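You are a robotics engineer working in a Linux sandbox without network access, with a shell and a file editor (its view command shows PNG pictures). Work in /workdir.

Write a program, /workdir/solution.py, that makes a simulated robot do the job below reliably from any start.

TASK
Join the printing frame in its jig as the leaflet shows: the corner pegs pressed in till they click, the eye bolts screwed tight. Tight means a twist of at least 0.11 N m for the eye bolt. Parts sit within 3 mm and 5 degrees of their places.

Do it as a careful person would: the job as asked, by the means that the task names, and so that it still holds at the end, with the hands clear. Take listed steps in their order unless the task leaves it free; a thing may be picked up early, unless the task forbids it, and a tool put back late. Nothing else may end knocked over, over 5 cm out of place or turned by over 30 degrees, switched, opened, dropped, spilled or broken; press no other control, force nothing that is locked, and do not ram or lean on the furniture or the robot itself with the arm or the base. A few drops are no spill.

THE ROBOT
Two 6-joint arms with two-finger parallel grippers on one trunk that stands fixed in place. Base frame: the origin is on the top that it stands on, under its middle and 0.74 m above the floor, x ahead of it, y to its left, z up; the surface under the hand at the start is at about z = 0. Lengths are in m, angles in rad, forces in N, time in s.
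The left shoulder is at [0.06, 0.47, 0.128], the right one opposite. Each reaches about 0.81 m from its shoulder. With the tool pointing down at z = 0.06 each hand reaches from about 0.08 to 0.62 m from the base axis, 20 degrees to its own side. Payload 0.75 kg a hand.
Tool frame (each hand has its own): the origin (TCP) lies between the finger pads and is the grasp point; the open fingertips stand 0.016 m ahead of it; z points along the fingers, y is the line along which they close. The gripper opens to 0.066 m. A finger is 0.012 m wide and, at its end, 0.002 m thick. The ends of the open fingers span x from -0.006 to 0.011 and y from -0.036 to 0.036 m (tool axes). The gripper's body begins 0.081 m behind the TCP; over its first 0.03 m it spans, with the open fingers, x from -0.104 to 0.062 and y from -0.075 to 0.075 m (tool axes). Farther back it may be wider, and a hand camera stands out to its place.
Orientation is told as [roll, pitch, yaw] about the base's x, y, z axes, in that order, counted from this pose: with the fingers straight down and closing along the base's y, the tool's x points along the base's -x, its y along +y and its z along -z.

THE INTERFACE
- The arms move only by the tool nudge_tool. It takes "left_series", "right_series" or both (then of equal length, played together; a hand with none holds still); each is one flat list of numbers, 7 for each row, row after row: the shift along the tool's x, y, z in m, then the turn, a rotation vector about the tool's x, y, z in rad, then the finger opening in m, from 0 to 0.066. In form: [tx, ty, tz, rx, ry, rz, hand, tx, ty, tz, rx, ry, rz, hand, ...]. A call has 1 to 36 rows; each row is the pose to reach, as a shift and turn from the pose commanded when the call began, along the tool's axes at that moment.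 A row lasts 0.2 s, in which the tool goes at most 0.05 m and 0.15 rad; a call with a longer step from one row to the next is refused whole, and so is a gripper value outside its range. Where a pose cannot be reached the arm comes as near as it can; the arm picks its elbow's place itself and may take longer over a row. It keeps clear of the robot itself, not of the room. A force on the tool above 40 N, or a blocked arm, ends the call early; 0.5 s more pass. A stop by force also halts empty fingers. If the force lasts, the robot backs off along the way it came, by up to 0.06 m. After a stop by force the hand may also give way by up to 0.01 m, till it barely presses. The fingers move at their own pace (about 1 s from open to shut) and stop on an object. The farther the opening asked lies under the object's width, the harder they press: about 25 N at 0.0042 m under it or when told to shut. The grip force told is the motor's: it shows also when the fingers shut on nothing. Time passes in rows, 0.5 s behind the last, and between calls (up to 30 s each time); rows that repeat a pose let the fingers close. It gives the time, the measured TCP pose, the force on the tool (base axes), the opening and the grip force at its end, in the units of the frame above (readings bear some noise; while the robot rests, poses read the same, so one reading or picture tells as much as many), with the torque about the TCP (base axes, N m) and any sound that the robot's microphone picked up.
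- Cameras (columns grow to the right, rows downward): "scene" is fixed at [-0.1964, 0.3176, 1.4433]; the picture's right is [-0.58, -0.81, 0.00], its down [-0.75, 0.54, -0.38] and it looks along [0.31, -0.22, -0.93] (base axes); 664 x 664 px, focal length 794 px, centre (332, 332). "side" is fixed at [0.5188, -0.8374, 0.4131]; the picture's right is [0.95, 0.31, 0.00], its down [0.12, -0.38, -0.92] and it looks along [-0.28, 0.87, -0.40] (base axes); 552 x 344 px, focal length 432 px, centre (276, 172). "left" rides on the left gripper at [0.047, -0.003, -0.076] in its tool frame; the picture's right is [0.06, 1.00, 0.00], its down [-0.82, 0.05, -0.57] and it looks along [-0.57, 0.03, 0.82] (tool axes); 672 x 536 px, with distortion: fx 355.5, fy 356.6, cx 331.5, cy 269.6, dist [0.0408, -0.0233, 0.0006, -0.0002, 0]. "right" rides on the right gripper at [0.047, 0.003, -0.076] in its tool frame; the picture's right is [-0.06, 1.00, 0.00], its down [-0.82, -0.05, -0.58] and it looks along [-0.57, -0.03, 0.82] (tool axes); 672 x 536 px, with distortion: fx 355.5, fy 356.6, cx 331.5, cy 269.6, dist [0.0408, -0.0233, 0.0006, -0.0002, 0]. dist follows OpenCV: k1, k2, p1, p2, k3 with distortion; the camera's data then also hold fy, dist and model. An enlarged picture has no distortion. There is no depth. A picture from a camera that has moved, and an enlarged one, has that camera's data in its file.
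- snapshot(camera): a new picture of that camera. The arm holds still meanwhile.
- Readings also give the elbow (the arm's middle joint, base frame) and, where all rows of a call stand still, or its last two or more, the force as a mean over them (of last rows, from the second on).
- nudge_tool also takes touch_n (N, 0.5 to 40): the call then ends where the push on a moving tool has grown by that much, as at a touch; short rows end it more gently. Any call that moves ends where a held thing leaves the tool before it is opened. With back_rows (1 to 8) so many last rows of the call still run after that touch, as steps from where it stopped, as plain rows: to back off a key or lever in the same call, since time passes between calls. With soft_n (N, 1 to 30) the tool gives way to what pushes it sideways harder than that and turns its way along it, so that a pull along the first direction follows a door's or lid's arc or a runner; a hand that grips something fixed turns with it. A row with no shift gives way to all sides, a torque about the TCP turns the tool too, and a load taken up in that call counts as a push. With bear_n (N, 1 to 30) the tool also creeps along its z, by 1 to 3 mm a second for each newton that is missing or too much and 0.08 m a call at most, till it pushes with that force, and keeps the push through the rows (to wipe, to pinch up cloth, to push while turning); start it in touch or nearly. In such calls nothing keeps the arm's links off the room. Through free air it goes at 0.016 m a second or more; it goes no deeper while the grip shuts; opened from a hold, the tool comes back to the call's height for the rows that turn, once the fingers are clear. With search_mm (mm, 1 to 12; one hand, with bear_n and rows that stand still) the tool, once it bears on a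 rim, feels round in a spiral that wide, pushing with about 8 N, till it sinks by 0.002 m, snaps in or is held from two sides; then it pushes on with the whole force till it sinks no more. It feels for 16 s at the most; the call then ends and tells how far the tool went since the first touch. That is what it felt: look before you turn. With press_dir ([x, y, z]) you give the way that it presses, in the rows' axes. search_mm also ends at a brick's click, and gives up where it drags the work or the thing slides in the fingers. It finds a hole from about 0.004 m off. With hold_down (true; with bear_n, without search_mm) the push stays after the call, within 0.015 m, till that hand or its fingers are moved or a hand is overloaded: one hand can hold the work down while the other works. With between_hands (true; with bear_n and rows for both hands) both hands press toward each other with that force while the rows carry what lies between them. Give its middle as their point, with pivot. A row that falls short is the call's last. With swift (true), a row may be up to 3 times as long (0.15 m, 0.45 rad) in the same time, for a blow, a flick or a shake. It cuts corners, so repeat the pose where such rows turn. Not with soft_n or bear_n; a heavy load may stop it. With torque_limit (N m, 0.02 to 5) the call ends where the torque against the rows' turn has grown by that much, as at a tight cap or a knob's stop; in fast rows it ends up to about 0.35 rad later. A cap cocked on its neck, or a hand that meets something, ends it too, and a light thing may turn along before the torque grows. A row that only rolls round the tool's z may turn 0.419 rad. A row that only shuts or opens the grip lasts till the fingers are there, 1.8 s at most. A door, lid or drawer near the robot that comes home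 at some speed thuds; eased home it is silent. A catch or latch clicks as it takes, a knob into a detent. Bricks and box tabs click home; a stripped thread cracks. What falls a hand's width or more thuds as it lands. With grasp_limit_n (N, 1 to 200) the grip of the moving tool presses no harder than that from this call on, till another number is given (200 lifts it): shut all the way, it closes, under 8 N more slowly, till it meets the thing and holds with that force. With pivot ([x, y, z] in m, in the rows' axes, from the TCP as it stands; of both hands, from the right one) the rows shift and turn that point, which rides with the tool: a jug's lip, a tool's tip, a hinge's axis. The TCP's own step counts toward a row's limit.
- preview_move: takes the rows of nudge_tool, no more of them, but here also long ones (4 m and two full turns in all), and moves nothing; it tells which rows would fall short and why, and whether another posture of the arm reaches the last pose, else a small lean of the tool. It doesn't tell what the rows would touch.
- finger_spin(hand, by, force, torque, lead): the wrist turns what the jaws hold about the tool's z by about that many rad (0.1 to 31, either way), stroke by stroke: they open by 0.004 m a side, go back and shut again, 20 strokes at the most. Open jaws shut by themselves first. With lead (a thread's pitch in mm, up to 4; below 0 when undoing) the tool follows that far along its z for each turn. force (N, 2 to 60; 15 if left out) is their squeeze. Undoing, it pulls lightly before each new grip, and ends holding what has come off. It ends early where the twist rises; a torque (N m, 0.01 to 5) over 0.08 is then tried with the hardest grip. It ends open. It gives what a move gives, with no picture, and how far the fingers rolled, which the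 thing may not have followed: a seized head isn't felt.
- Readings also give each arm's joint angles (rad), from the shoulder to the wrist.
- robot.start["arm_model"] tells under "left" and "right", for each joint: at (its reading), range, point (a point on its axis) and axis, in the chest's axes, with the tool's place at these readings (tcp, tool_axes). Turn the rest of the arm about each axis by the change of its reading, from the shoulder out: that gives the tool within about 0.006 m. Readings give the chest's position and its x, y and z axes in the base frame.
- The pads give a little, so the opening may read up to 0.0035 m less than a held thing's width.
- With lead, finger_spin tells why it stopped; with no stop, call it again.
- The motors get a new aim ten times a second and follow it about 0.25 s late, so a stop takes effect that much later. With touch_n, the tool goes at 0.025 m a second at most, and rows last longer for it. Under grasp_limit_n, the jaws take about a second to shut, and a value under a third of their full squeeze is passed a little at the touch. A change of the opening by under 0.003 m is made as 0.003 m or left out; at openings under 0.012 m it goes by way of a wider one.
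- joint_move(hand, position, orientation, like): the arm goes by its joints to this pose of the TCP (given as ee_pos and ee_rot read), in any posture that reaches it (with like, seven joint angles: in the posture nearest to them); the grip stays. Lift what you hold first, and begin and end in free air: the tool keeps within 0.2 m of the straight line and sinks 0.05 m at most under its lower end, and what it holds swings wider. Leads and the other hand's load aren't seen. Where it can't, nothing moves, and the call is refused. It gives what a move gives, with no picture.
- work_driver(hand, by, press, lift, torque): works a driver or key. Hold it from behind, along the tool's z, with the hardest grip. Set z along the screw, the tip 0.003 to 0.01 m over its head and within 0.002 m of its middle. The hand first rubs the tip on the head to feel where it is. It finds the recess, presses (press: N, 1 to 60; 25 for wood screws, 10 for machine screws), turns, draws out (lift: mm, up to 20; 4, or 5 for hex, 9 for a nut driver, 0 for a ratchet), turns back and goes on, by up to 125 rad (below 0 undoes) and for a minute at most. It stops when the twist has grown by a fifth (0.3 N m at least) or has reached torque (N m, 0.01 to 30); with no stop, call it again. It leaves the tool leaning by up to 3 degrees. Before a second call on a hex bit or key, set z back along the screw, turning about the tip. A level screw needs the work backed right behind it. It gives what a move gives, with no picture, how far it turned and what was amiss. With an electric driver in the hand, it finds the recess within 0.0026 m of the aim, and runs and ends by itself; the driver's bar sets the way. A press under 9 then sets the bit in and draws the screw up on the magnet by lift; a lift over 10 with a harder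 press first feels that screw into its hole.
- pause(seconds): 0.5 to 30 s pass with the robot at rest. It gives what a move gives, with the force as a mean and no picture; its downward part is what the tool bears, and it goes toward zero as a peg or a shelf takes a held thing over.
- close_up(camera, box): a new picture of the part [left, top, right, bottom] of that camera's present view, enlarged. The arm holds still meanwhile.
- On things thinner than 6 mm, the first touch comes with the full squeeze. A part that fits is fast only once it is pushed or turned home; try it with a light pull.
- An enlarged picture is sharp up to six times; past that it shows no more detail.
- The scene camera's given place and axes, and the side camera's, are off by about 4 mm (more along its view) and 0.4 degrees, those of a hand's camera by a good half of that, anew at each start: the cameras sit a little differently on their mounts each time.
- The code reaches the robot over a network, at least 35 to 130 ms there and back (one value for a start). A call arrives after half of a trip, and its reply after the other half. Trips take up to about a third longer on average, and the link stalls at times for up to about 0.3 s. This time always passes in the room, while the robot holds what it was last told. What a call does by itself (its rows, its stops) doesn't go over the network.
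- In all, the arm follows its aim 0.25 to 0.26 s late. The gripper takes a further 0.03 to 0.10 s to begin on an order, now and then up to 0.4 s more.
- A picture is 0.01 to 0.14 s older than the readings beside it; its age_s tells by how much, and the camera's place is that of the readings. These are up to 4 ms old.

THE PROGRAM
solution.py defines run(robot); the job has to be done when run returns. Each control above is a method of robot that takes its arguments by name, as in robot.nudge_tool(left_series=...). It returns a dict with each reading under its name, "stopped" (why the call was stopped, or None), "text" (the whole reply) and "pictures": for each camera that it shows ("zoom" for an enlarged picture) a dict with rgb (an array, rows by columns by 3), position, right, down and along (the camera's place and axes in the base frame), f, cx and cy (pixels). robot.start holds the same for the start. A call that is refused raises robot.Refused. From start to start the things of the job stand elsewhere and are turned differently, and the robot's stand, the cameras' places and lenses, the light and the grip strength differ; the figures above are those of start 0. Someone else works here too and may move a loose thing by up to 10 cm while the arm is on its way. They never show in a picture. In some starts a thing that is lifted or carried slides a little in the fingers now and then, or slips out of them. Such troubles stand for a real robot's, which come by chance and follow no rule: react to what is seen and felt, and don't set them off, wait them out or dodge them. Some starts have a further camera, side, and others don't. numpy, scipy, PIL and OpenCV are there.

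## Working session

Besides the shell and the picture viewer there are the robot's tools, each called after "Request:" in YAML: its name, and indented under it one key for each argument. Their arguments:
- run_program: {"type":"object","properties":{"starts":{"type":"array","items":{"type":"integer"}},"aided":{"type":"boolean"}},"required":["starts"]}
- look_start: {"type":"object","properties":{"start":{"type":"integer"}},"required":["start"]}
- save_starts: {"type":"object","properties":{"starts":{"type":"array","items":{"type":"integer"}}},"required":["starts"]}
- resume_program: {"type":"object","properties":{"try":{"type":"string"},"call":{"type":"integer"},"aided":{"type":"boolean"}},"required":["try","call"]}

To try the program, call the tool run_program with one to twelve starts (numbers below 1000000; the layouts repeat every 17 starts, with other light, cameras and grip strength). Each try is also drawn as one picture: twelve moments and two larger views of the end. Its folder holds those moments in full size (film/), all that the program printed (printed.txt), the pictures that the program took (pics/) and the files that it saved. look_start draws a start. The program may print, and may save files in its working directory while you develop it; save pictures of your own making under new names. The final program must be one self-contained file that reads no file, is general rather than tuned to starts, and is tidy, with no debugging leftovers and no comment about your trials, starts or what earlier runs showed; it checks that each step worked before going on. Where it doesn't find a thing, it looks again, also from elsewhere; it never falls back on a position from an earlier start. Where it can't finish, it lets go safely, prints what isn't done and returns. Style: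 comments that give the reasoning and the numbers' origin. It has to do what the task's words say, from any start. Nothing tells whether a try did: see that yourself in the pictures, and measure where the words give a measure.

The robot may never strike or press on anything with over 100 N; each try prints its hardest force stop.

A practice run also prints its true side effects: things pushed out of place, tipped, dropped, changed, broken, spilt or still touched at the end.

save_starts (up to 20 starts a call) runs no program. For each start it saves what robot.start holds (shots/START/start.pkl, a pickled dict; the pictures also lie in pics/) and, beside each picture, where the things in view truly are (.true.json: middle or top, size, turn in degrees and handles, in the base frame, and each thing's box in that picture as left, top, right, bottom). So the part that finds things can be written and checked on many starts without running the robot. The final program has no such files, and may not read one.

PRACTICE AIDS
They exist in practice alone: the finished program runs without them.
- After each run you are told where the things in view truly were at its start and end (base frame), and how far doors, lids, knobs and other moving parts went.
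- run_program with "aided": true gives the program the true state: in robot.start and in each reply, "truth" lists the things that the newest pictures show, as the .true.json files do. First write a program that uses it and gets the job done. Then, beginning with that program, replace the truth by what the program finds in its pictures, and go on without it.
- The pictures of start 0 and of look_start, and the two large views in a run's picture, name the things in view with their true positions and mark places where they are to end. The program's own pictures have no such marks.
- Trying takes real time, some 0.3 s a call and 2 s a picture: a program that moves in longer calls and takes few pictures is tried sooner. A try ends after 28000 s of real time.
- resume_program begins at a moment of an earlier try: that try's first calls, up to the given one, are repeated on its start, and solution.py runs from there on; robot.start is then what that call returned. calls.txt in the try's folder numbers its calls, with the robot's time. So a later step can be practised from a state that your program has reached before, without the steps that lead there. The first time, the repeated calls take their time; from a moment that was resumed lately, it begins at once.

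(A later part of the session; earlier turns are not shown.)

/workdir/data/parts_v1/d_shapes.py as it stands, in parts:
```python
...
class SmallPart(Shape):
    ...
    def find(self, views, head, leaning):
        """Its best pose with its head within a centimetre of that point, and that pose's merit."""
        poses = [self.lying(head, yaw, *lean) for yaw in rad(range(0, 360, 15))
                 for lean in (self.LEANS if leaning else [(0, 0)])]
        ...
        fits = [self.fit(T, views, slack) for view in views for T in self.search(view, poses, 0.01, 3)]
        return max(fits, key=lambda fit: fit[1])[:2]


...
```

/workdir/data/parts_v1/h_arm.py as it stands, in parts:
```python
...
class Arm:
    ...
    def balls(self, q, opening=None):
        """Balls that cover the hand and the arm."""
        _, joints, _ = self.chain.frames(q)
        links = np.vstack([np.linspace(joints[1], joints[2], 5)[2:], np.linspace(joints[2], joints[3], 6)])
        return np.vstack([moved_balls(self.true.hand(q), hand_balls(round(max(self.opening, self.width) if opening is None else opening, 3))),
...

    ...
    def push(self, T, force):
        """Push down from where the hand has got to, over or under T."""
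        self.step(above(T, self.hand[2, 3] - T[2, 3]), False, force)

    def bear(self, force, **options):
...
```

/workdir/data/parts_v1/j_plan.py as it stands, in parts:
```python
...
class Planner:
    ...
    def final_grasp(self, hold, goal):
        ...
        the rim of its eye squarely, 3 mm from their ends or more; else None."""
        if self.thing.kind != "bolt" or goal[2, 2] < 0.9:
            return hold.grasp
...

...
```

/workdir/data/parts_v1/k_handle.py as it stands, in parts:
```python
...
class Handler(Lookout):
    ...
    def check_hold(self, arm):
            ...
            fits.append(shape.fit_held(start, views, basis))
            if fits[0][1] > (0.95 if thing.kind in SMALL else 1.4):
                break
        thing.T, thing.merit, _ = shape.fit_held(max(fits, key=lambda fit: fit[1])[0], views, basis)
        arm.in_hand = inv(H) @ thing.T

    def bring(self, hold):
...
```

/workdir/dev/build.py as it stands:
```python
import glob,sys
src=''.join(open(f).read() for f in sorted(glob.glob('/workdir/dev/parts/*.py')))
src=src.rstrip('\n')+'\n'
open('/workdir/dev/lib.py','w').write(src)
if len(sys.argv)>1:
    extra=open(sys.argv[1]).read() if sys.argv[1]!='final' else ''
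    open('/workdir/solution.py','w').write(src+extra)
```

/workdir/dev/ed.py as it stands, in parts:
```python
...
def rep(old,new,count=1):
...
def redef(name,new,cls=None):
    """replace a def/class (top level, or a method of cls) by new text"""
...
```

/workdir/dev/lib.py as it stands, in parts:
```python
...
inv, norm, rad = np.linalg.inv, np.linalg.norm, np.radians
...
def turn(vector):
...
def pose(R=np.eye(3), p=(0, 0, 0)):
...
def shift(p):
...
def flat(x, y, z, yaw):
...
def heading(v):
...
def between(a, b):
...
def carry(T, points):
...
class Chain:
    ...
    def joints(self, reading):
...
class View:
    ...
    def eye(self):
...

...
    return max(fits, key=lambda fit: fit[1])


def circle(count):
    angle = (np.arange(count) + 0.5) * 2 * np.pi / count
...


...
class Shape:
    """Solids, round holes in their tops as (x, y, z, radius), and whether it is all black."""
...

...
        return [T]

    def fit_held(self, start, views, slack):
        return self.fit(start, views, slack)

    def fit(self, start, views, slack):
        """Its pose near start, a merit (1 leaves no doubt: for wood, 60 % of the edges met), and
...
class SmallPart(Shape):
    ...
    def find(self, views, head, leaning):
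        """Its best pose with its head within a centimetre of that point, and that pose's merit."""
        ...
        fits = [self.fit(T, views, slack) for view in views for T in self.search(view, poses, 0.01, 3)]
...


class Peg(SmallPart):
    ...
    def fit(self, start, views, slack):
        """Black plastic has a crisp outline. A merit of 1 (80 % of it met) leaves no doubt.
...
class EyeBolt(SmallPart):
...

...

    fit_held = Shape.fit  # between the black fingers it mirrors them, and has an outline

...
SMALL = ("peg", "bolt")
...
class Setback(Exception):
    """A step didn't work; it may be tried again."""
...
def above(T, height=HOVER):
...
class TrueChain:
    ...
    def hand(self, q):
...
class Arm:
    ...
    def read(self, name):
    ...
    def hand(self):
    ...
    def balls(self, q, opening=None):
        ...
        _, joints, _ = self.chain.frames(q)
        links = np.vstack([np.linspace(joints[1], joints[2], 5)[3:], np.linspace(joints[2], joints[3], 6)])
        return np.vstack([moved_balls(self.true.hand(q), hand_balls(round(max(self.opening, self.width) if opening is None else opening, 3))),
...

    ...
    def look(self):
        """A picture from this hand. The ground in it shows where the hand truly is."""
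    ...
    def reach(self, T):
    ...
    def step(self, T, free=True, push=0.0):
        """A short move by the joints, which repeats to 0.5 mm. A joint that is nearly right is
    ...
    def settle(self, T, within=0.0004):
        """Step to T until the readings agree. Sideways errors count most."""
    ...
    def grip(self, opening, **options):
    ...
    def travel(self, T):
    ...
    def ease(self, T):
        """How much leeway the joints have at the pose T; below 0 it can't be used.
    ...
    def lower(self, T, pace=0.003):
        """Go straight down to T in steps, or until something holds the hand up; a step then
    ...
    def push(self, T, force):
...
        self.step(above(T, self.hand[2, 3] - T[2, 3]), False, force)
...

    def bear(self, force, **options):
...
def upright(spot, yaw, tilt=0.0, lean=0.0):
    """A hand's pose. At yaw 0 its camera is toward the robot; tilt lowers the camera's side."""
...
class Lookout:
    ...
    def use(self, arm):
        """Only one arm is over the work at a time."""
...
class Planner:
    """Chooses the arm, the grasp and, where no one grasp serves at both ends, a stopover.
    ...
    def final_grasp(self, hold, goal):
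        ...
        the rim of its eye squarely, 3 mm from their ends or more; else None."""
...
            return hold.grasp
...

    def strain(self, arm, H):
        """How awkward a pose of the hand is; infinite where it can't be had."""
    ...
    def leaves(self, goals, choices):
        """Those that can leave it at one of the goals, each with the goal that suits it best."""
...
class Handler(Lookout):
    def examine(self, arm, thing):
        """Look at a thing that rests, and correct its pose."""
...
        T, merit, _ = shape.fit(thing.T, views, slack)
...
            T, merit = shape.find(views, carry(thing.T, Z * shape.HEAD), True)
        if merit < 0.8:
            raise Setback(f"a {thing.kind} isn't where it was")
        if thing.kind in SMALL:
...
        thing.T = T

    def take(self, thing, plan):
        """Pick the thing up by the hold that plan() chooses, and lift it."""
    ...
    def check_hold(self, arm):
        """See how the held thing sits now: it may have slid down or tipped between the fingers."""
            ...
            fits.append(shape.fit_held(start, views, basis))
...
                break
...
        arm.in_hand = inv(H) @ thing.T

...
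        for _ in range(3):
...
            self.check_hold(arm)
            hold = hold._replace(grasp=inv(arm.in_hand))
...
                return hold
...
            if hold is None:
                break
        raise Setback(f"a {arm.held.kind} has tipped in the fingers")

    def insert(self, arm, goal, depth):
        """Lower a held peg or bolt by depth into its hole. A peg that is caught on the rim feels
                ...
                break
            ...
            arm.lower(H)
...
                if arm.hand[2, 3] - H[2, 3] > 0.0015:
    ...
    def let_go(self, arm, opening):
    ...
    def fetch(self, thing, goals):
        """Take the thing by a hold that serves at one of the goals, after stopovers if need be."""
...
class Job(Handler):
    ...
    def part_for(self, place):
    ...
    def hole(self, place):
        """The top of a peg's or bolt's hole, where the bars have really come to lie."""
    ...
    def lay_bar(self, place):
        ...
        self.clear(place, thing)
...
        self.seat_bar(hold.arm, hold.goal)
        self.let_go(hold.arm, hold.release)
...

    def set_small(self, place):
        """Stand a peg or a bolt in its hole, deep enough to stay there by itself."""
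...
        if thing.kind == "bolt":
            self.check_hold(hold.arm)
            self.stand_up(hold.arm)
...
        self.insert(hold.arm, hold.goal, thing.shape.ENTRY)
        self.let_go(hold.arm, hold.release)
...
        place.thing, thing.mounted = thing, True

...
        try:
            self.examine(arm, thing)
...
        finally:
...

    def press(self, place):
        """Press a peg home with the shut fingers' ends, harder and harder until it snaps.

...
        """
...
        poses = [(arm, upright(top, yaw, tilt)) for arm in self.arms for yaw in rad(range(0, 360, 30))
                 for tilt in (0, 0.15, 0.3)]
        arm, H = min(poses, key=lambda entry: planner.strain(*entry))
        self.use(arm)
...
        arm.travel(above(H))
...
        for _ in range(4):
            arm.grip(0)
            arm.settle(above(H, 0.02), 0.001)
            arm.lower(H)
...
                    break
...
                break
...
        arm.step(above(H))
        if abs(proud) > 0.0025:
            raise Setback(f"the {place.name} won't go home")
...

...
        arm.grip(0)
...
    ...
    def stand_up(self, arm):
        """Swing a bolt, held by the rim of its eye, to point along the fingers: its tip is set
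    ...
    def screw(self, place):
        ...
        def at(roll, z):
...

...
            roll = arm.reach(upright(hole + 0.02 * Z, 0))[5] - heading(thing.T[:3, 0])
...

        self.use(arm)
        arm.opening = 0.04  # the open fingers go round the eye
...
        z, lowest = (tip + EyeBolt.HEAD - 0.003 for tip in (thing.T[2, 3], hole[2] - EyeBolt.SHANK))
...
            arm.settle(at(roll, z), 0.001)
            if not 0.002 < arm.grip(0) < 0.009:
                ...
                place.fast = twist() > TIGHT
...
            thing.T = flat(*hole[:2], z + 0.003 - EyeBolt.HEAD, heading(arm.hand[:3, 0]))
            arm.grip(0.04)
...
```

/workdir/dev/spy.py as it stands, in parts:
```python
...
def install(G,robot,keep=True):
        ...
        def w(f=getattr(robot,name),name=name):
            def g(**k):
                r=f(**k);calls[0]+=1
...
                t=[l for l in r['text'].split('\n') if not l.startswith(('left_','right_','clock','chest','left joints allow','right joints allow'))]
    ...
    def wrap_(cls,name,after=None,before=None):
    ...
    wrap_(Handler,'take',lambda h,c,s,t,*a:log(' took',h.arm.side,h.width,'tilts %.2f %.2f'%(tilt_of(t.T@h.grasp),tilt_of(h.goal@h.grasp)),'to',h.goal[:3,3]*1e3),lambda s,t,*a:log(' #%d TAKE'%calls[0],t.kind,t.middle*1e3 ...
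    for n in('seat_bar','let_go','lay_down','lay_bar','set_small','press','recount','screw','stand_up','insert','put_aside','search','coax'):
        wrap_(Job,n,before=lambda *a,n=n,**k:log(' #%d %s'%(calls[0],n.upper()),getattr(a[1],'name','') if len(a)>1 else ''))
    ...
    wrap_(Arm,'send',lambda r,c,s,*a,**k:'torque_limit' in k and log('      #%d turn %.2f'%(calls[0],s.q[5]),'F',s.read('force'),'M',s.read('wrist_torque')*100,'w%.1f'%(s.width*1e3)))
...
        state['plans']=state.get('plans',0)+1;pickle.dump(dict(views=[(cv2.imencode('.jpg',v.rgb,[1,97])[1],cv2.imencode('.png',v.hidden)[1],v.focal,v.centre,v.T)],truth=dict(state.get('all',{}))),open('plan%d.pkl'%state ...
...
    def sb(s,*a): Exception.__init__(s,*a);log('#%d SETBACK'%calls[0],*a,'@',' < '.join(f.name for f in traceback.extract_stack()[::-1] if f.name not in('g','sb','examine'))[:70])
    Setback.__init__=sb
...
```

```bash
cd /workdir/dev; cat > e_tmp.py <<'EOF'
from ed import *
rep('np.linspace(joints[1], joints[2], 5)[2:]','np.linspace(joints[1], joints[2], 5)[3:]')
rep('''    def fit_held(self, start, views, slack):
        return self.fit(start, views, slack)
''','''    def likenesses(self, T):
        """Poses that a fit may have mistaken for one another."""
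        return [T]

    def fit_held(self, start, views, slack):
        return self.fit(start, views, slack)
''')
rep('''    fit_held = Shape.fit  #''','''    def likenesses(self, T):
        """The eye is round, so a fit may get it right and yet lay the shank on its shadow."""
        return [T @ pose(turn(Y * angle), Z * self.HEAD) @ shift(-Z * self.HEAD)
                for angle in (0, 0.1, -0.1, 0.2, -0.2, 0.32, -0.32)]

    fit_held = Shape.fit  #''')
redef('examine','''
    def examine(self, arm, thing):
        """Look at a thing that rests, and correct its pose."""
        views, shape, slack = self.views(arm, thing), thing.shape, thing.slack
        T, merit, _ = shape.fit(thing.T, views, slack)
        if merit < 0.9 and thing.kind in SMALL and not thing.mounted:
            T, merit = shape.find(views, carry(thing.T, Z * shape.HEAD), True)
        if merit < 0.8:
            raise Setback(f"a {thing.kind} isn't where it was")
        if thing.kind in SMALL:
            views += thing.views * int(norm(carry(T, shape.middle) - thing.middle) < 0.003)
            T = max((shape.fit(start, views, slack) for start in shape.likenesses(T)),
                    key=lambda fit: fit[1] + shape.fit_held(fit[0], views, slack / 3)[1])[0]
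        thing.T = T
''','Handler')
rep('''            if fits[0][1] > (0.95 if thing.kind in SMALL else 1.4):
                break
        thing.T, thing.merit, _ = shape.fit_held(max(fits, key=lambda fit: fit[1])[0], views, basis)
        arm.in_hand = inv(H) @ thing.T
''','''            if fits[0][1] > (0.95 if thing.kind == "peg" else 1.4):
                break
        for _ in range(2):
            fits = [shape.fit_held(T, views, basis) for T in shape.likenesses(best_of(fits)[0])]
        thing.T, thing.merit, _ = best_of(fits)
        arm.in_hand = inv(H) @ thing.T
''')
rep('''def circle(count):''','''def best_of(fits):
    return max(fits, key=lambda fit: fit[1])


def circle(count):''')
rep('return max(fits, key=lambda fit: fit[1])[:2]','return best_of(fits)[:2]')
rep('''                break
        return max(fits, key=lambda fit: fit[1])''','''                break
        return best_of(fits)''')
redef('bring','''
    def bring(self, hold, goals):
        """Carry the held thing over its goal, the right way up even if it has tipped in the hand;
        another of the goals may then suit better. Gives the hold as it is in the end."""
        arm, planner = hold.arm, Planner(self.room, self.arms, hold.arm.held)
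        for _ in range(3):
            arm.travel(above(hold.goal @ inv(arm.in_hand)))
            self.check_hold(arm)
            hold = hold._replace(grasp=inv(arm.in_hand))
            if between(arm.held.T[:3, 2], hold.goal[:3, 2]) < 0.08 and arm.ease(hold.goal @ hold.grasp) > -0.05:
                return hold
            hold = next(planner.leaves(goals, [hold]), None)
            if hold is None:
                break
        raise Setback(f"a {arm.held.kind} has tipped in the fingers")
''','Handler')
rep('''        if self.thing.kind != "bolt" or goal[2, 2] < 0.9:''','''        if self.thing.kind != "bolt" or goal[2, 2] < 0.9 or hold.arm.held:''')
rep('''            for _ in range(2 * (arm.held.kind == "peg")):''','''            for _ in range(4 * (arm.held.kind == "peg")):''')
rep('''        hold = self.fetch(thing, self.goals(place))
        self.bring(hold)
''','''        goals = self.goals(place)
        hold = self.bring(self.fetch(thing, goals), goals)
''')
redef('set_small','''
    def set_small(self, place):
        """Stand a peg or a bolt in its hole, deep enough to stay there by itself."""
        place.T = shift(self.hole(place))
        thing, goals = self.part_for(place), self.goals(place)
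        hold = self.fetch(thing, goals)
        if thing.kind == "bolt":
            self.check_hold(hold.arm)
            self.stand_up(hold.arm)
        hold = self.bring(hold, goals)
        self.insert(hold.arm, hold.goal, thing.shape.ENTRY)
        self.let_go(hold.arm, hold.release)
        thing.T = flat(*place.T[:2, 3], thing.T[2, 3], heading(thing.T[:3, 0]))
        place.thing, thing.mounted = thing, True

    def confirm(self, arm, place):
        """See that the part does stand in its hole; if not, it counts as loose again."""
        thing, place.thing = place.thing, None
        try:
            self.examine(arm, thing)
            if norm((thing.middle - place.T[:3, 3])[:2]) > 0.004 or thing.T[2, 2] < 0.97:
                raise Setback(f"the {place.name} stands askew")
            place.thing = thing
        finally:
            thing.mounted = place.thing is thing
''','Job')
redef('press','''
    def press(self, place):
        """Press a peg home with the shut fingers' ends, harder and harder until it snaps.

        It stands 6 mm proud on its catch, but 10 mm if it is caught on the lower bar.
        """
        thing, planner = place.thing, Planner(self.room, self.arms, place.thing)
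        top = place.T[:3, 3] + Z * (Peg.LENGTH - Peg.SHANK)
        poses = [(arm, upright(top, yaw, tilt)) for arm in self.arms for yaw in rad(range(0, 360, 30))
                 for tilt in (0, 0.15, 0.3)]
        arm, H = min(poses, key=lambda entry: planner.strain(*entry))
        self.use(arm)
        arm.opening = 0.03
        arm.travel(above(H))
        self.confirm(arm, place)
        for _ in range(4):
            arm.grip(0)
            arm.settle(above(H, 0.02), 0.001)
            arm.lower(H)
            for force in (12, 17, 21, 24, 27, 29, 31, 33, 35, 37, 39):
                proud = arm.push(H, force)
                if ("snap" in arm.reply["text"] or arm.reply["stopped"] or proud < 0.002
                        or arm.read("force")[2] > (15 if proud > 0.0095 else 35)):  # it stops at 40 N
                    break
            for _ in range(2):
                proud = arm.push(H, min(force, 24)) if 0.001 < proud < 0.0095 else proud
            arm.step(above(H, max(proud, 0) + 0.008), free=False)
            if proud < 0.0025:
                break
            if proud > 0.0085:
                self.coax(arm, above(H, proud))
        arm.step(above(H))
        if abs(proud) > 0.0025:
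            raise Setback(f"the {place.name} won't go home")
        thing.T, place.fast = shift(top - Z * Peg.LENGTH), True

    def coax(self, arm, top):
        """Take a caught peg by its head and feel round for the lower bar's hole."""
        arm.grip(0.03)
        arm.settle(above(top, -0.009), 0.001)
        arm.grip(0)
        height = arm.hand[2, 3]
        for _ in range(3):
            if arm.hand[2, 3] > height - 0.0025:
                arm.bear(5, search_mm=3)
        arm.grip(0.03)
        arm.step(above(top, 0.01), free=False)
''','Job')
rep('''        """Push down from where the hand has got to, over or under T."""
        self.step(above(T, self.hand[2, 3] - T[2, 3]), False, force)
''','''        """Push down from where the hand has got to; gives how far above T it is then."""
        self.step(above(T, self.hand[2, 3] - T[2, 3]), False, force)
        return self.hand[2, 3] - T[2, 3]
''')
rep('''        roll = arm.reach(upright(hole + 0.02 * Z, 0))[5] - heading(thing.T[:3, 0])
        z, lowest = (tip + EyeBolt.HEAD - 0.003 for tip in (thing.T[2, 3], hole[2] - EyeBolt.SHANK))
        self.use(arm)
        arm.opening = 0.04  # the open fingers go round the eye
        for stroke in range(22):
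            roll = first - 0.3 + (roll - first + 0.3) % np.pi
            if stroke == 0:
                arm.travel(at(roll, z + 0.025))
                arm.look()
            arm.step(at(roll, z + 0.01 * (stroke == 0)), free=False)
''','''        def facing():
            """The first roll at which the fingers face the eye."""
            roll = arm.reach(upright(hole + 0.02 * Z, 0))[5] - heading(thing.T[:3, 0])
            return first - 0.3 + (roll - first + 0.3) % np.pi

        self.use(arm)
        arm.opening = 0.04  # the open fingers go round the eye
        arm.travel(at(facing() + 1, hole[2] + 0.05))
        self.confirm(arm, place)
        z, lowest = (tip + EyeBolt.HEAD - 0.003 for tip in (thing.T[2, 3], hole[2] - EyeBolt.SHANK))
        arm.step(at(facing(), hole[2] + 0.04))
        for _ in range(22):
            roll = facing()
            arm.step(at(roll, z), free=False)
''')
rep('''            z, roll = max(lowest, z - (arm.q[5] - roll) / (2 * np.pi) * 0.001), arm.q[5]
''','''            z = max(lowest, z - (arm.q[5] - roll) / (2 * np.pi) * 0.001)
''')
EOF
./py e_tmp.py; ./py - <<'EOF'
s=open('spy.py').read()
s=s.replace("    def sb(s,*a):","""    def keep_plan(v,c,s):
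        state['plans']=state.get('plans',0)+1;pickle.dump(dict(views=[(cv2.imencode('.jpg',v.rgb,[1,97])[1],cv2.imencode('.png',v.hidden)[1],v.focal,v.centre,v.T)],truth=dict(state.get('all',{}))),open('plan%d.pkl'%state['plans'],'wb'))
    wrap_(Lookout,'survey',keep_plan,lambda s:state.update(all={}))
    def sb(s,*a):""")
s=s.replace("if r.get('truth'): state['truth']=r['truth']","if r.get('truth'): state['truth']=r['truth'];state.setdefault('all',{}).update({(t['name'],tuple(t.get('centre',()))):t for t in r['truth']})")
open('spy.py','w').write(s)
EOF
./py build.py x_job.py; sed -n '/SCREW/,$p' ../runs/032_start7/log.txt | grep -v innov | awk '/SET_SMALL/{exit} {print}' | tail -42 | sed 's/  */ /g' | cut -c1-130
```

```text
 #1096 step l z51.6 [-0.7 -0.3 -0.1 -0.1 -0.7 -1. ] F [ 4.1 -5.4 -1.2] M-1 w5.3 *
 #1097 turn 1.14 F [ 0. -1.5 -2.8] M [6. 6. 2.] w5.3
 #1098 grip 40.0 -> 40.4 0.1 moved [ 0.1 -0.1 0.5 0. -0. -1. ]
 #1099 step l z52.1 [ 1.3 0.6 0.9 -2. -3.3 -2. ] F [ 1.6 -1.9 -0.4] M5 w40.4 *
 #1100 step l z52.1 [ 0. -0.6 -0.6 0.4 0.1 1.1] F [-3.8 3.9 -0.9] M3 w40.4 
 #1101 grip 0.0 -> 5.3 29.1 moved [-0.3 -0.2 0.3 0.4 1. 2. ]
 #1102 step l z51.1 [-0.4 -0.8 0.5 -1.8 0.1 -2.3] F [ 2.4 -4.8 0. ] M-1 w5.3 *
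 #1103 turn -0.96 F [ 0.5 -2.6 -2.1] M [-4. -8. 3.] w5.3
 #1104 step l z51.1 [-0.9 -0. 0.5 -2.4 1.1 -3. ] F [-3.9 4.9 0.1] M1 w5.3 *
 #1105 turn 0.09 F [-3. 2.9 3.4] M [ 7. 16. 4.] w5.3
 #1106 step l z51.1 [-0.2 0.1 0.5 0.4 2. -0.3] F [ 0.2 -0.3 2.3] M5 w5.3 *
 #1107 turn 1.14 F [ 0.5 -0.3 0.4] M [1. 6. 4.] w5.3
 #1108 grip 40.0 -> 40.4 0.1 moved [ 0.1 0.1 0.1 1.8 -0.9 -2. ]
 #1109 step l z51.6 [-0.7 0.3 0.4 0.1 -1. -4.4] F [ 1. -1.9 -0.8] M-2 w40.4 *
 #1110 step l z51.6 [ 0.4 0.2 0.6 0.1 -0.9 -1.3] F [-3.1 2.7 0.6] M0 w40.4 
 #1111 grip 0.0 -> 4.9 28.7 moved [-0.6 -0.1 -0.6 1.7 3.7 1.1]
 #1112 step l z50.6 [-0.3 0.2 0.8 -0.9 1.7 -1.6] F [ 3. -4.3 -0.2] M0 w4.9 *
 #1113 turn -0.96 F [ 1. -2.3 -2.5] M [ 2. -5. 3.] w4.9
 #1114 step l z50.6 [-0.2 0.2 0.9 -0.3 1.2 -0.3] F [-3.3 6.3 0.5] M-1 w4.5 *
 #1115 turn 0.09 F [-2.3 2.9 1.5] M [9. 4. 2.] w4.5
 #1116 step l z50.6 [ 0.1 -0.6 0.7 -3.3 -3.1 -1.6] F [-2.9 2. 1.2] M2 w4.5 *
 #1117 turn 1.13 F [-1.2 0.6 8.4] M [12. 10. 1.] w4.5
 #1118 grip 40.0 -> 39.7 0.1 moved [ 0.1 -0. 0. 0.1 -2.3 -2. ]
 #1119 step l z51.2 [ 0.6 0.5 0.4 -2.1 -1.1 -4.6] F [ 3.2 -2.8 -1.4] M-3 w39.7 *
 #1120 step l z51.2 [0.7 0.5 0.1 0.4 0.1 2.4] F [-3. 3.8 -1. ] M-3 w39.7 
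 #1121 grip 0.0 -> 4.9 28.2 moved [-0.8 -1.5 -0.1 0.3 1. 1. ]
 #1122 step l z50.2 [-0.4 -0.8 0.8 -4.1 0. -2.2] F [ 5.6 -5.9 -1.1] M2 w4.9 *
 TEXT#1123 stops so far: 32, the hardest at 55 N stopped in row 11 (left hand): the torque grew by the amount asked; the commanded
 #1123 turn -1.07 F [ 1.7 -1.1 -1.2] M [6. 1. 0.] w4.9
 #1124 step l z50.2 [ 0. 0.3 0.9 -3.3 -1.3 11.6] F [-4.4 5.7 1.6] M9 w4.9 *
 #1125 step l z50.2 [ 0.1 0.2 0.9 -1.2 -0.5 20.6] F [-4.3 6.3 0.7] M14 w4.9 *
 #1126 step l z50.2 [ 0.2 0.1 1. 0.9 1.1 23.5] F [-5.9 6.6 1.8] M14 w4.9 *
 #1127 step l z50.2 [ 0. 0.2 0.7 -0.8 1.9 16.5] F [ 2.4 -1.8 6.4] M16 w4.9 *
 #1128 step l z50.2 [ 0.1 0.3 0.9 -0.5 1.4 27.5] F [-1.5 3.7 -2.4] M20 w4.9 *
 #1129 step l z50.2 [ 0.1 -0.3 0.8 -4. 0.4 26.6] F [ 1.4 -1.4 0.2] M24 w4.9 *
 #1130 step l z50.2 [ 0.2 0.2 0.8 0.4 -0.1 27.5] F [-2.5 2.6 2.7] M19 w4.9 *
 #1131 step l z50.2 [ 0.1 0.2 0.8 -1.2 2. 24.5] F [ 1.8 -1.7 0.5] M20 w4.9 *
 #1132 step l z50.2 [ 0.1 -0. 0.7 -0.7 0.3 25.5] F [0.4 0.2 2.6] M20 w4.9 *
 #1133 step l z50.2 [ 0.1 -0.1 0.8 -2.2 0.5 21.5] F [ 0.3 -1.2 -0.9] M21 w4.9 *
 #1134 step l z50.2 [ 0.3 -0.2 0.8 -3.9 2.4 40.6] F [-3.5 3.3 3. ] M34 w4.9 *
 #1135 grip 40.0 -> 39.7 0.0 moved [ 0. 0.1 -0.1 0. -0. -0. ]
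 #1136 step l z75.9 [-0.1 -0.9 0. -3.1 -1.9 -0.8] F [ 0.3 -0.2 -1.3] M-1 w39.7 *
```

Request:
run_program:
  starts: [0,1,2,3,4,10,11,13]
  aided: true

```text
start 0: the program ran to its end; ended at 1765 s after 1313 calls; force stops 7, the hardest at 44 N; side effects: none; picture: runs/033_start0/film.png
truly, at the start (base frame, m): pale long bar middle [0.223, 0.27, 0.012], turned 6.0 degrees; dark long bar middle [0.315, 0.394, 0.012], turned 0.0 degrees; short bar middle [0.297, -0.387, 0.012], turned -95.0 degrees; short bar middle [0.297, -0.127, 0.012], turned 55.0 degrees; corner peg middle [0.407, -0.278, 0.008], turned -36.0 degrees; corner peg middle [0.414, -0.03, 0.008], turned 23.0 degrees; corner peg middle [0.13, -0.183, 0.008], turned -117.0 degrees; corner peg middle [0.302, -0.218, 0.008], turned 6.0 degrees; eye bolt middle [0.325, 0.518, 0.007], turned -46.0 degrees; eye bolt middle [0.268, 0.337, 0.007], turned -46.0 degrees; peg holder middle [0.285, -0.27, 0.015], turned -90.0 degrees; frame leaflet middle [0.574, 0.197, 0.133], turned -84.0 degrees; eye bolt holder middle [0.251, 0.482, 0.012], turned -68.0 degrees
truly, at the end (base frame, m): pale long bar middle [0.21, 0.1, 0.024], turned 90.0 degrees; dark long bar middle [0.359, 0.1, 0.024], turned 90.0 degrees; short bar middle [0.285, -0.005, 0.024], turned 90.0 degrees; short bar middle [0.284, 0.206, 0.024], turned 90.0 degrees; corner peg middle [0.21, -0.005, 0.031], turned -135.0 degrees; corner peg middle [0.359, 0.205, 0.031], turned 143.0 degrees; corner peg middle [0.209, 0.205, 0.031], turned -81.0 degrees; corner peg middle [0.36, -0.005, 0.031], turned 168.0 degrees; eye bolt middle [0.325, 0.518, 0.007], turned -46.0 degrees; eye bolt middle [0.443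, 0.161, 0.007], turned -180.0 degrees; eye bolt holder middle [0.251, 0.482, 0.012], turned -68.0 degrees; peg holder middle [0.283, -0.276, 0.015], turned -89.0 degrees; lid middle [0.62, -0.51, 0.081], turned -80.0 degrees; empty brown ink tub middle [0.62, -0.51, 0.041], turned -80.0 degrees; frame leaflet middle [0.579, 0.196, 0.133], turned -84.0 degrees
Setback: the left arm was stopped: stopped (left hand): the force on the tool passed its limit at 40 N (the readings are from after the stop); the commanded pose is now the measured one.
Setback: the left arm was stopped: stopped (left hand): the force on the tool passed its limit at 40 N (the readings are from after the stop); the commanded pose is now the measured one.
Setback: the left arm was stopped: stopped (left hand): the force on the tool passed its limit at 42 N (the readings are from after the stop); the commanded pose is now the measured one.
Setback: the left arm was stopped: stopped (left hand): the force on the tool passed its limit at 42 N (the readings are from after the stop); the commanded pose is now the measured one.
Setback: the left arm was stopped: stopped (left hand): the force on the tool passed its limit at 41 N (the readings are from after the stop); the commanded pose is now the measured one.
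Setback: the left arm was stopped: stopped (left hand): the force on the tool passed its limit at 44 N (the readings are from after the stop); the commanded pose is now the measured one.
Setback: the left arm was stopped: stopped (left hand): the force on the tool passed its limit at 44 N (the readings are from after the stop); the commanded pose is now the measured one.
Setback: a bolt won't go into its hole.
Setback: a bolt won't go into its hole.
Setback: a bolt won't go into its hole.
Setback: a bolt won't go into its hole.
Setback: a bolt won't go into its hole.
Not done: left eye bolt, right eye bolt.
calls [1313] cpu 171

start 1: the program ran to its end; ended at 1319 s after 856 calls; force stops 0; side effects: none; picture: runs/033_start1/film.png
truly, at the start (base frame, m): pale long bar middle [0.227, 0.207, 0.012], turned 179.0 degrees; dark long bar middle [0.272, 0.298, 0.012], turned 6.0 degrees; short bar middle [0.365, -0.206, 0.012], turned -92.0 degrees; short bar middle [0.278, -0.273, 0.012], turned -99.0 degrees; corner peg middle [0.196, -0.148, 0.008], turned 42.0 degrees; corner peg middle [0.474, -0.381, 0.008], turned -36.0 degrees; corner peg middle [0.213, -0.109, 0.014], turned -178.0 degrees; corner peg middle [0.229, -0.16, 0.008], turned -108.0 degrees; eye bolt middle [0.291, -0.072, 0.019], turned 26.0 degrees; eye bolt middle [0.286, 0.446, 0.007], turned 160.0 degrees; peg holder middle [0.335, -0.37, 0.015], turned -90.0 degrees; frame leaflet middle [0.581, -0.008, 0.133], turned -89.0 degrees; eye bolt holder middle [0.335, 0.37, 0.012], turned -90.0 degrees; lid middle [0.67, -0.61, 0.081], turned -80.0 degrees
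truly, at the end (base frame, m): pale long bar middle [0.259, -0.001, 0.024], turned 90.0 degrees; dark long bar middle [0.41, 0.0, 0.024], turned -90.0 degrees; short bar middle [0.334, 0.105, 0.024], turned 90.0 degrees; short bar middle [0.335, -0.106, 0.024], turned 90.0 degrees; corner peg middle [0.41, 0.105, 0.031], turned -81.0 degrees; corner peg middle [0.41, -0.105, 0.031], turned -105.0 degrees; corner peg middle [0.259, 0.104, 0.031], turned -101.0 degrees; corner peg middle [0.227, -0.156, 0.008], turned -93.0 degrees; eye bolt middle [0.173, -0.076, 0.007], turned 135.0 degrees; eye bolt middle [0.286, 0.446, 0.007], turned 160.0 degrees; peg holder middle [0.335, -0.37, 0.015], turned -90.0 degrees; eye bolt holder middle [0.335, 0.37, 0.012], turned -90.0 degrees; lid middle [0.67, -0.61, 0.081], turned -80.0 degrees; empty brown ink tub middle [0.67, -0.61, 0.041], turned -80.0 degrees
Setback: something is in the way beside a peg.
Setback: a pale bar has slipped from the fingers.
Setback: a short bar has slipped from the fingers.
Setback: a short bar has slipped from the fingers.
Setback: a peg isn't where it was.
Setback: a peg isn't where it was.
Setback: a peg isn't where it was.
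Setback: a peg isn't where it was.
Setback: a peg isn't where it was.
Setback: a peg isn't where it was.
Setback: a peg isn't where it was.
Setback: a peg isn't where it was.
Not done: near right peg, left eye bolt, right eye bolt.
calls [856] cpu 161

start 2: the program ran to its end; ended at 895 s after 264 calls; force stops 0; side effects: none; picture: runs/033_start2/film.png
truly, at the start (base frame, m): pale long bar middle [0.234, 0.162, 0.012], turned 176.0 degrees; dark long bar middle [0.305, 0.246, 0.012], turned -2.0 degrees; short bar middle [0.143, -0.201, 0.012], turned -114.0 degrees; short bar middle [0.03, -0.316, 0.012], turned 77.0 degrees; corner peg middle [0.328, -0.288, 0.008], turned -31.0 degrees; corner peg middle [0.281, -0.463, 0.008], turned 77.0 degrees; corner peg middle [0.455, -0.375, 0.008], turned -99.0 degrees; corner peg middle [0.325, -0.471, 0.008], turned 143.0 degrees; eye bolt middle [0.393, 0.196, 0.007], turned -83.0 degrees; eye bolt middle [0.317, 0.097, 0.015], turned 153.0 degrees; frame leaflet middle [0.583, -0.116, 0.133], turned -87.0 degrees; peg holder middle [0.285, -0.42, 0.015], turned -90.0 degrees; eye bolt holder middle [0.285, 0.32, 0.012], turned -90.0 degrees
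truly, at the end (base frame, m): pale long bar middle [0.234, 0.162, 0.012], turned 176.0 degrees; dark long bar middle [0.305, 0.246, 0.012], turned -2.0 degrees; short bar middle [0.143, -0.201, 0.012], turned -114.0 degrees; short bar middle [0.03, -0.316, 0.012], turned 77.0 degrees; corner peg middle [0.328, -0.288, 0.008], turned -31.0 degrees; corner peg middle [0.281, -0.463, 0.008], turned 77.0 degrees; corner peg middle [0.455, -0.375, 0.008], turned -99.0 degrees; corner peg middle [0.325, -0.471, 0.008], turned 143.0 degrees; eye bolt middle [0.393, 0.196, 0.007], turned -83.0 degrees; eye bolt middle [0.317, 0.097, 0.015], turned 153.0 degrees; peg holder middle [0.285, -0.42, 0.015], turned -90.0 degrees; eye bolt holder middle [0.285, 0.32, 0.012], turned -90.0 degrees; lid middle [0.62, -0.66, 0.081], turned -80.0 degrees; empty brown ink tub middle [0.62, -0.66, 0.041], turned -80.0 degrees; frame leaflet middle [0.583, -0.116, 0.133], turned -87.0 degrees
Setback: there is no way to move a peg.
Setback: there is no way to move a peg.
Setback: there is no way to move a peg.
Setback: there is no way to move a peg.
Setback: there is no way to move a peg.
Setback: there is no way to move a peg.
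Setback: there is no way to move a peg.
Setback: there is no way to move a peg.
Setback: there is no way to move a peg.
Setback: there is no way to move a peg.
Setback: there is no way to move a peg.
Setback: there is no way to move a peg.
Not done: dark long bar, pale long bar, left short bar, right short bar, far left peg, near left peg, far right peg, near right peg, left eye bolt, right eye bolt.
calls [264] cpu 1587

start 3: the program ran to its end; ended at 2141 s after 1474 calls; force stops 0; side effects: none; picture: runs/033_start3/film.png
truly, at the start (base frame, m): pale long bar middle [0.318, 0.215, 0.012], turned -1.0 degrees; dark long bar middle [0.335, 0.292, 0.012], turned 11.0 degrees; short bar middle [0.101, -0.287, 0.012], turned 79.0 degrees; short bar middle [0.47, -0.274, 0.012], turned 81.0 degrees; corner peg middle [0.381, -0.179, 0.008], turned -150.0 degrees; corner peg middle [0.299, -0.182, 0.008], turned -80.0 degrees; corner peg middle [0.333, -0.433, 0.008], turned -125.0 degrees; corner peg middle [0.427, -0.464, 0.008], turned -17.0 degrees; eye bolt middle [0.279, 0.158, 0.009], turned 54.0 degrees; eye bolt middle [0.349, -0.026, 0.019], turned -2.0 degrees; frame leaflet middle [0.589, 0.02, 0.133], turned -91.0 degrees; peg holder middle [0.335, -0.37, 0.015], turned -90.0 degrees; eye bolt holder middle [0.335, 0.37, 0.012], turned -90.0 degrees
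truly, at the end (base frame, m): pale long bar middle [0.259, 0.001, 0.024], turned -90.0 degrees; dark long bar middle [0.409, 0.001, 0.024], turned -90.0 degrees; short bar middle [0.334, -0.105, 0.024], turned 90.0 degrees; short bar middle [0.334, 0.106, 0.024], turned -90.0 degrees; corner peg middle [0.409, 0.106, 0.031], turned -80.0 degrees; corner peg middle [0.259, 0.106, 0.031], turned -71.0 degrees; corner peg middle [0.409, -0.104, 0.031], turned 127.0 degrees; corner peg middle [0.259, -0.104, 0.031], turned 139.0 degrees; eye bolt middle [0.279, 0.158, 0.009], turned 54.0 degrees; eye bolt middle [0.455, 0.021, 0.015], turned 82.0 degrees; peg holder middle [0.335, -0.369, 0.015], turned -90.0 degrees; eye bolt holder middle [0.335, 0.37, 0.012], turned -90.0 degrees; lid middle [0.67, -0.61, 0.081], turned -80.0 degrees; empty brown ink tub middle [0.67, -0.61, 0.041], turned -80.0 degrees
Setback: a short bar has slipped from the fingers.
Setback: a short bar won't go into the jig.
Setback: a bolt won't go into its hole.
Setback: a bolt has slipped from the fingers.
Setback: a bolt won't go into its hole.
Setback: a bolt won't go into its hole.
Setback: a bolt won't go into its hole.
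Setback: a bolt has slipped from the fingers.
Setback: a bolt isn't where it was.
Setback: a bolt isn't where it was.
Setback: a bolt isn't where it was.
Setback: a bolt isn't where it was.
Not done: left eye bolt, right eye bolt.
calls [1474] cpu 536

start 4: the program ran to its end; ended at 803 s after 364 calls; force stops 0; side effects: none; picture: runs/033_start4/film.png
truly, at the start (base frame, m): pale long bar middle [0.187, 0.095, 0.012], turned -172.0 degrees; dark long bar middle [0.52, 0.189, 0.012], turned -6.0 degrees; short bar middle [0.173, -0.294, 0.012], turned -142.0 degrees; short bar middle [0.449, -0.357, 0.012], turned 1.0 degrees; corner peg middle [0.392, -0.327, 0.008], turned 67.0 degrees; corner peg middle [0.218, -0.477, 0.008], turned 169.0 degrees; corner peg middle [0.27, -0.571, 0.008], turned -106.0 degrees; corner peg middle [0.311, -0.323, 0.008], turned -45.0 degrees; eye bolt middle [0.433, 0.277, 0.007], turned -131.0 degrees; eye bolt middle [0.428, 0.061, 0.011], turned 0.0 degrees; peg holder middle [0.331, -0.504, 0.015], turned -92.0 degrees; eye bolt holder middle [0.335, 0.27, 0.012], turned -90.0 degrees; frame leaflet middle [0.611, -0.183, 0.133], turned -90.0 degrees
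truly, at the end (base frame, m): pale long bar middle [0.261, -0.1, 0.024], turned -90.0 degrees; dark long bar middle [0.411, -0.101, 0.024], turned -90.0 degrees; short bar middle [0.173, -0.294, 0.012], turned -142.0 degrees; short bar middle [0.449, -0.357, 0.012], turned 1.0 degrees; corner peg middle [0.392, -0.327, 0.008], turned 67.0 degrees; corner peg middle [0.218, -0.477, 0.008], turned 169.0 degrees; corner peg middle [0.27, -0.571, 0.008], turned -106.0 degrees; corner peg middle [0.311, -0.323, 0.008], turned -45.0 degrees; eye bolt middle [0.433, 0.277, 0.007], turned -131.0 degrees; eye bolt middle [0.428, 0.061, 0.011], turned 0.0 degrees; peg holder middle [0.331, -0.504, 0.015], turned -92.0 degrees; eye bolt holder middle [0.335, 0.27, 0.012], turned -90.0 degrees; frame leaflet middle [0.611, -0.183, 0.133], turned -90.0 degrees; lid middle [0.67, -0.71, 0.081], turned -80.0 degrees
Setback: a bolt won't lie still.
Setback: there is no way to move a bolt.
Setback: there is no way to move a bolt.
Setback: there is no way to move a bolt.
Setback: there is no way to move a bolt.
Setback: there is no way to move a bolt.
Setback: there is no way to move a bolt.
Setback: there is no way to move a bolt.
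Setback: there is no way to move a bolt.
Setback: there is no way to move a bolt.
Setback: there is no way to move a bolt.
Setback: there is no way to move a bolt.
Not done: left short bar, right short bar, far left peg, near left peg, far right peg, near right peg, left eye bolt, right eye bolt.
calls [364] cpu 262

start 10: the program ran to its end; ended at 637 s after 482 calls; force stops 0; side effects: used tub3 was pushed out of place; used tub3/cap is still touched; picture: runs/033_start10/film.png
truly, at the start (base frame, m): pale long bar middle [0.293, 0.232, 0.012], turned -2.0 degrees; dark long bar middle [0.157, 0.293, 0.012], turned -3.0 degrees; short bar middle [0.081, -0.258, 0.012], turned -165.0 degrees; short bar middle [0.52, -0.398, 0.012], turned 170.0 degrees; corner peg middle [0.292, -0.191, 0.008], turned -63.0 degrees; corner peg middle [0.25, -0.442, 0.008], turned 152.0 degrees; corner peg middle [0.443, -0.259, 0.008], turned -105.0 degrees; corner peg middle [0.36, -0.17, 0.008], turned -135.0 degrees; eye bolt middle [0.413, 0.161, 0.007], turned 97.0 degrees; eye bolt middle [0.191, 0.161, 0.007], turned 96.0 degrees; peg holder middle [0.285, -0.37, 0.015], turned -90.0 degrees; frame leaflet middle [0.581, 0.035, 0.133], turned -96.0 degrees; eye bolt holder middle [0.285, 0.37, 0.012], turned -90.0 degrees
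truly, at the end (base frame, m): pale long bar middle [0.209, -0.001, 0.024], turned -90.0 degrees; dark long bar middle [0.36, -0.001, 0.024], turned -90.0 degrees; short bar middle [0.284, 0.104, 0.024], turned -90.0 degrees; short bar middle [0.285, -0.106, 0.024], turned -90.0 degrees; corner peg middle [0.292, -0.191, 0.008], turned -63.0 degrees; corner peg middle [0.36, -0.106, 0.031], turned -174.0 degrees; corner peg middle [0.209, 0.104, 0.032], turned -62.0 degrees; corner peg middle [0.36, 0.104, 0.031], turned -145.0 degrees; eye bolt middle [0.413, 0.161, 0.007], turned 97.0 degrees; eye bolt middle [0.191, 0.161, 0.007], turned 96.0 degrees; lid middle [0.663, -0.647, 0.082], turned -78.0 degrees; empty brown ink tub middle [0.664, -0.648, 0.042], turned -78.0 degrees; eye bolt holder middle [0.285, 0.37, 0.012], turned -90.0 degrees; peg holder middle [0.285, -0.37, 0.015], turned -90.0 degrees
Setback: a peg isn't where it was.
Setback: the right arm refuses a move: row 1 steps farther than a row can; nothing moved.
Setback: the right arm refuses a move: row 1 steps farther than a row can; nothing moved.
Setback: the right arm refuses a move: row 1 steps farther than a row can; nothing moved.
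Setback: the right arm refuses a move: row 1 steps farther than a row can; nothing moved.
Setback: the right arm refuses a move: row 1 steps farther than a row can; nothing moved.
Setback: the right arm refuses a move: row 1 steps farther than a row can; nothing moved.
Setback: the right arm refuses a move: row 1 steps farther than a row can; nothing moved.
Setback: the right arm refuses a move: row 1 steps farther than a row can; nothing moved.
Setback: the right arm refuses a move: row 1 steps farther than a row can; nothing moved.
Setback: the right arm refuses a move: row 1 steps farther than a row can; nothing moved.
Setback: the right arm refuses a move: row 1 steps farther than a row can; nothing moved.
Setback: the right arm refuses a move: row 1 steps farther than a row can; nothing moved.
Not done: near right peg, left eye bolt, right eye bolt.
calls [470] cpu 105

start 11: the program ran to its end; ended at 2502 s after 1884 calls; force stops 0; side effects: none; picture: runs/033_start11/film.png
truly, at the start (base frame, m): pale long bar middle [0.376, 0.294, 0.012], turned -6.0 degrees; dark long bar middle [0.305, 0.375, 0.012], turned 0.0 degrees; short bar middle [0.149, 0.016, 0.012], turned 173.0 degrees; short bar middle [0.166, -0.276, 0.012], turned 11.0 degrees; corner peg middle [0.467, -0.227, 0.008], turned 12.0 degrees; corner peg middle [0.485, -0.292, 0.008], turned -42.0 degrees; corner peg middle [0.261, -0.101, 0.008], turned 98.0 degrees; corner peg middle [0.474, 0.033, 0.008], turned 49.0 degrees; eye bolt middle [0.325, 0.081, 0.019], turned 27.0 degrees; eye bolt middle [0.24, 0.441, 0.007], turned -134.0 degrees; peg holder middle [0.335, -0.27, 0.015], turned -90.0 degrees; frame leaflet middle [0.634, 0.077, 0.133], turned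 -95.0 degrees; eye bolt holder middle [0.335, 0.47, 0.012], turned -90.0 degrees
truly, at the end (base frame, m): pale long bar middle [0.259, 0.101, 0.024], turned -90.0 degrees; dark long bar middle [0.408, 0.101, 0.024], turned 90.0 degrees; short bar middle [0.334, 0.206, 0.024], turned 90.0 degrees; short bar middle [0.334, -0.005, 0.024], turned 90.0 degrees; corner peg middle [0.408, -0.004, 0.031], turned -172.0 degrees; corner peg middle [0.259, -0.004, 0.031], turned -164.0 degrees; corner peg middle [0.259, 0.206, 0.032], turned -86.0 degrees; corner peg middle [0.409, 0.206, 0.031], turned 79.0 degrees; eye bolt middle [0.409, 0.151, 0.046], turned -30.0 degrees; eye bolt middle [0.45, 0.051, 0.015], turned -98.0 degrees; eye bolt holder middle [0.335, 0.47, 0.012], turned -90.0 degrees; peg holder middle [0.335, -0.27, 0.015], turned -90.0 degrees; lid middle [0.67, -0.51, 0.081], turned -80.0 degrees; empty brown ink tub middle [0.67, -0.51, 0.041], turned -80.0 degrees
Setback: a short bar has slipped from the fingers.
Setback: a bolt won't go into its hole.
Setback: a bolt won't go into its hole.
Setback: a bolt has slipped from the fingers.
Setback: a bolt has slipped from the fingers.
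Setback: a bolt won't go into its hole.
Setback: a bolt won't go into its hole.
Setback: a bolt won't go into its hole.
Setback: a bolt won't go into its hole.
Setback: a bolt won't go into its hole.
Setback: a bolt won't go into its hole.
Setback: a bolt has slipped from the fingers.
Not done: right eye bolt.
calls [1884] cpu 322

start 13: the program ran to its end; ended at 1778 s after 1291 calls; force stops 3, the hardest at 53 N; side effects: none; picture: runs/033_start13/film.png
truly, at the start (base frame, m): pale long bar middle [0.184, 0.238, 0.012], turned -2.0 degrees; dark long bar middle [0.328, 0.33, 0.012], turned -6.0 degrees; short bar middle [0.385, -0.416, 0.012], turned 97.0 degrees; short bar middle [0.484, -0.225, 0.012], turned -92.0 degrees; corner peg middle [0.227, -0.243, 0.008], turned -31.0 degrees; corner peg middle [0.156, -0.327, 0.008], turned -94.0 degrees; corner peg middle [0.271, -0.267, 0.008], turned 18.0 degrees; corner peg middle [0.279, -0.196, 0.008], turned -91.0 degrees; eye bolt middle [0.38, 0.211, 0.007], turned -75.0 degrees; eye bolt middle [0.229, 0.152, 0.019], turned -111.0 degrees; frame leaflet middle [0.559, 0.04, 0.133], turned -92.0 degrees; peg holder middle [0.285, -0.32, 0.015], turned -90.0 degrees; eye bolt holder middle [0.285, 0.42, 0.012], turned -90.0 degrees
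truly, at the end (base frame, m): pale long bar middle [0.21, 0.051, 0.024], turned -90.0 degrees; dark long bar middle [0.36, 0.05, 0.024], turned 89.0 degrees; short bar middle [0.284, -0.055, 0.024], turned 90.0 degrees; short bar middle [0.285, 0.155, 0.024], turned -90.0 degrees; corner peg middle [0.21, 0.156, 0.031], turned -106.0 degrees; corner peg middle [0.209, -0.054, 0.031], turned 81.0 degrees; corner peg middle [0.358, -0.055, 0.031], turned -136.0 degrees; corner peg middle [0.361, 0.155, 0.031], turned -117.0 degrees; eye bolt middle [0.36, 0.1, 0.046], turned 0.0 degrees; eye bolt middle [0.359, 0.0, 0.046], turned 46.0 degrees; eye bolt holder middle [0.285, 0.42, 0.012], turned -90.0 degrees; peg holder middle [0.285, -0.322, 0.015], turned -90.0 degrees; lid middle [0.62, -0.56, 0.081], turned -80.0 degrees; empty brown ink tub middle [0.62, -0.56, 0.041], turned -80.0 degrees
Setback: the fingers missed a peg.
Setback: the fingers missed a peg.
Setback: the right arm was stopped: stopped (right hand): the force on the tool passed its limit at 42 N (the readings are from after the stop); the commanded pose is now the measured one.
Setback: the near right peg stands askew.
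The frame is joined.
calls [1291] cpu 148
```

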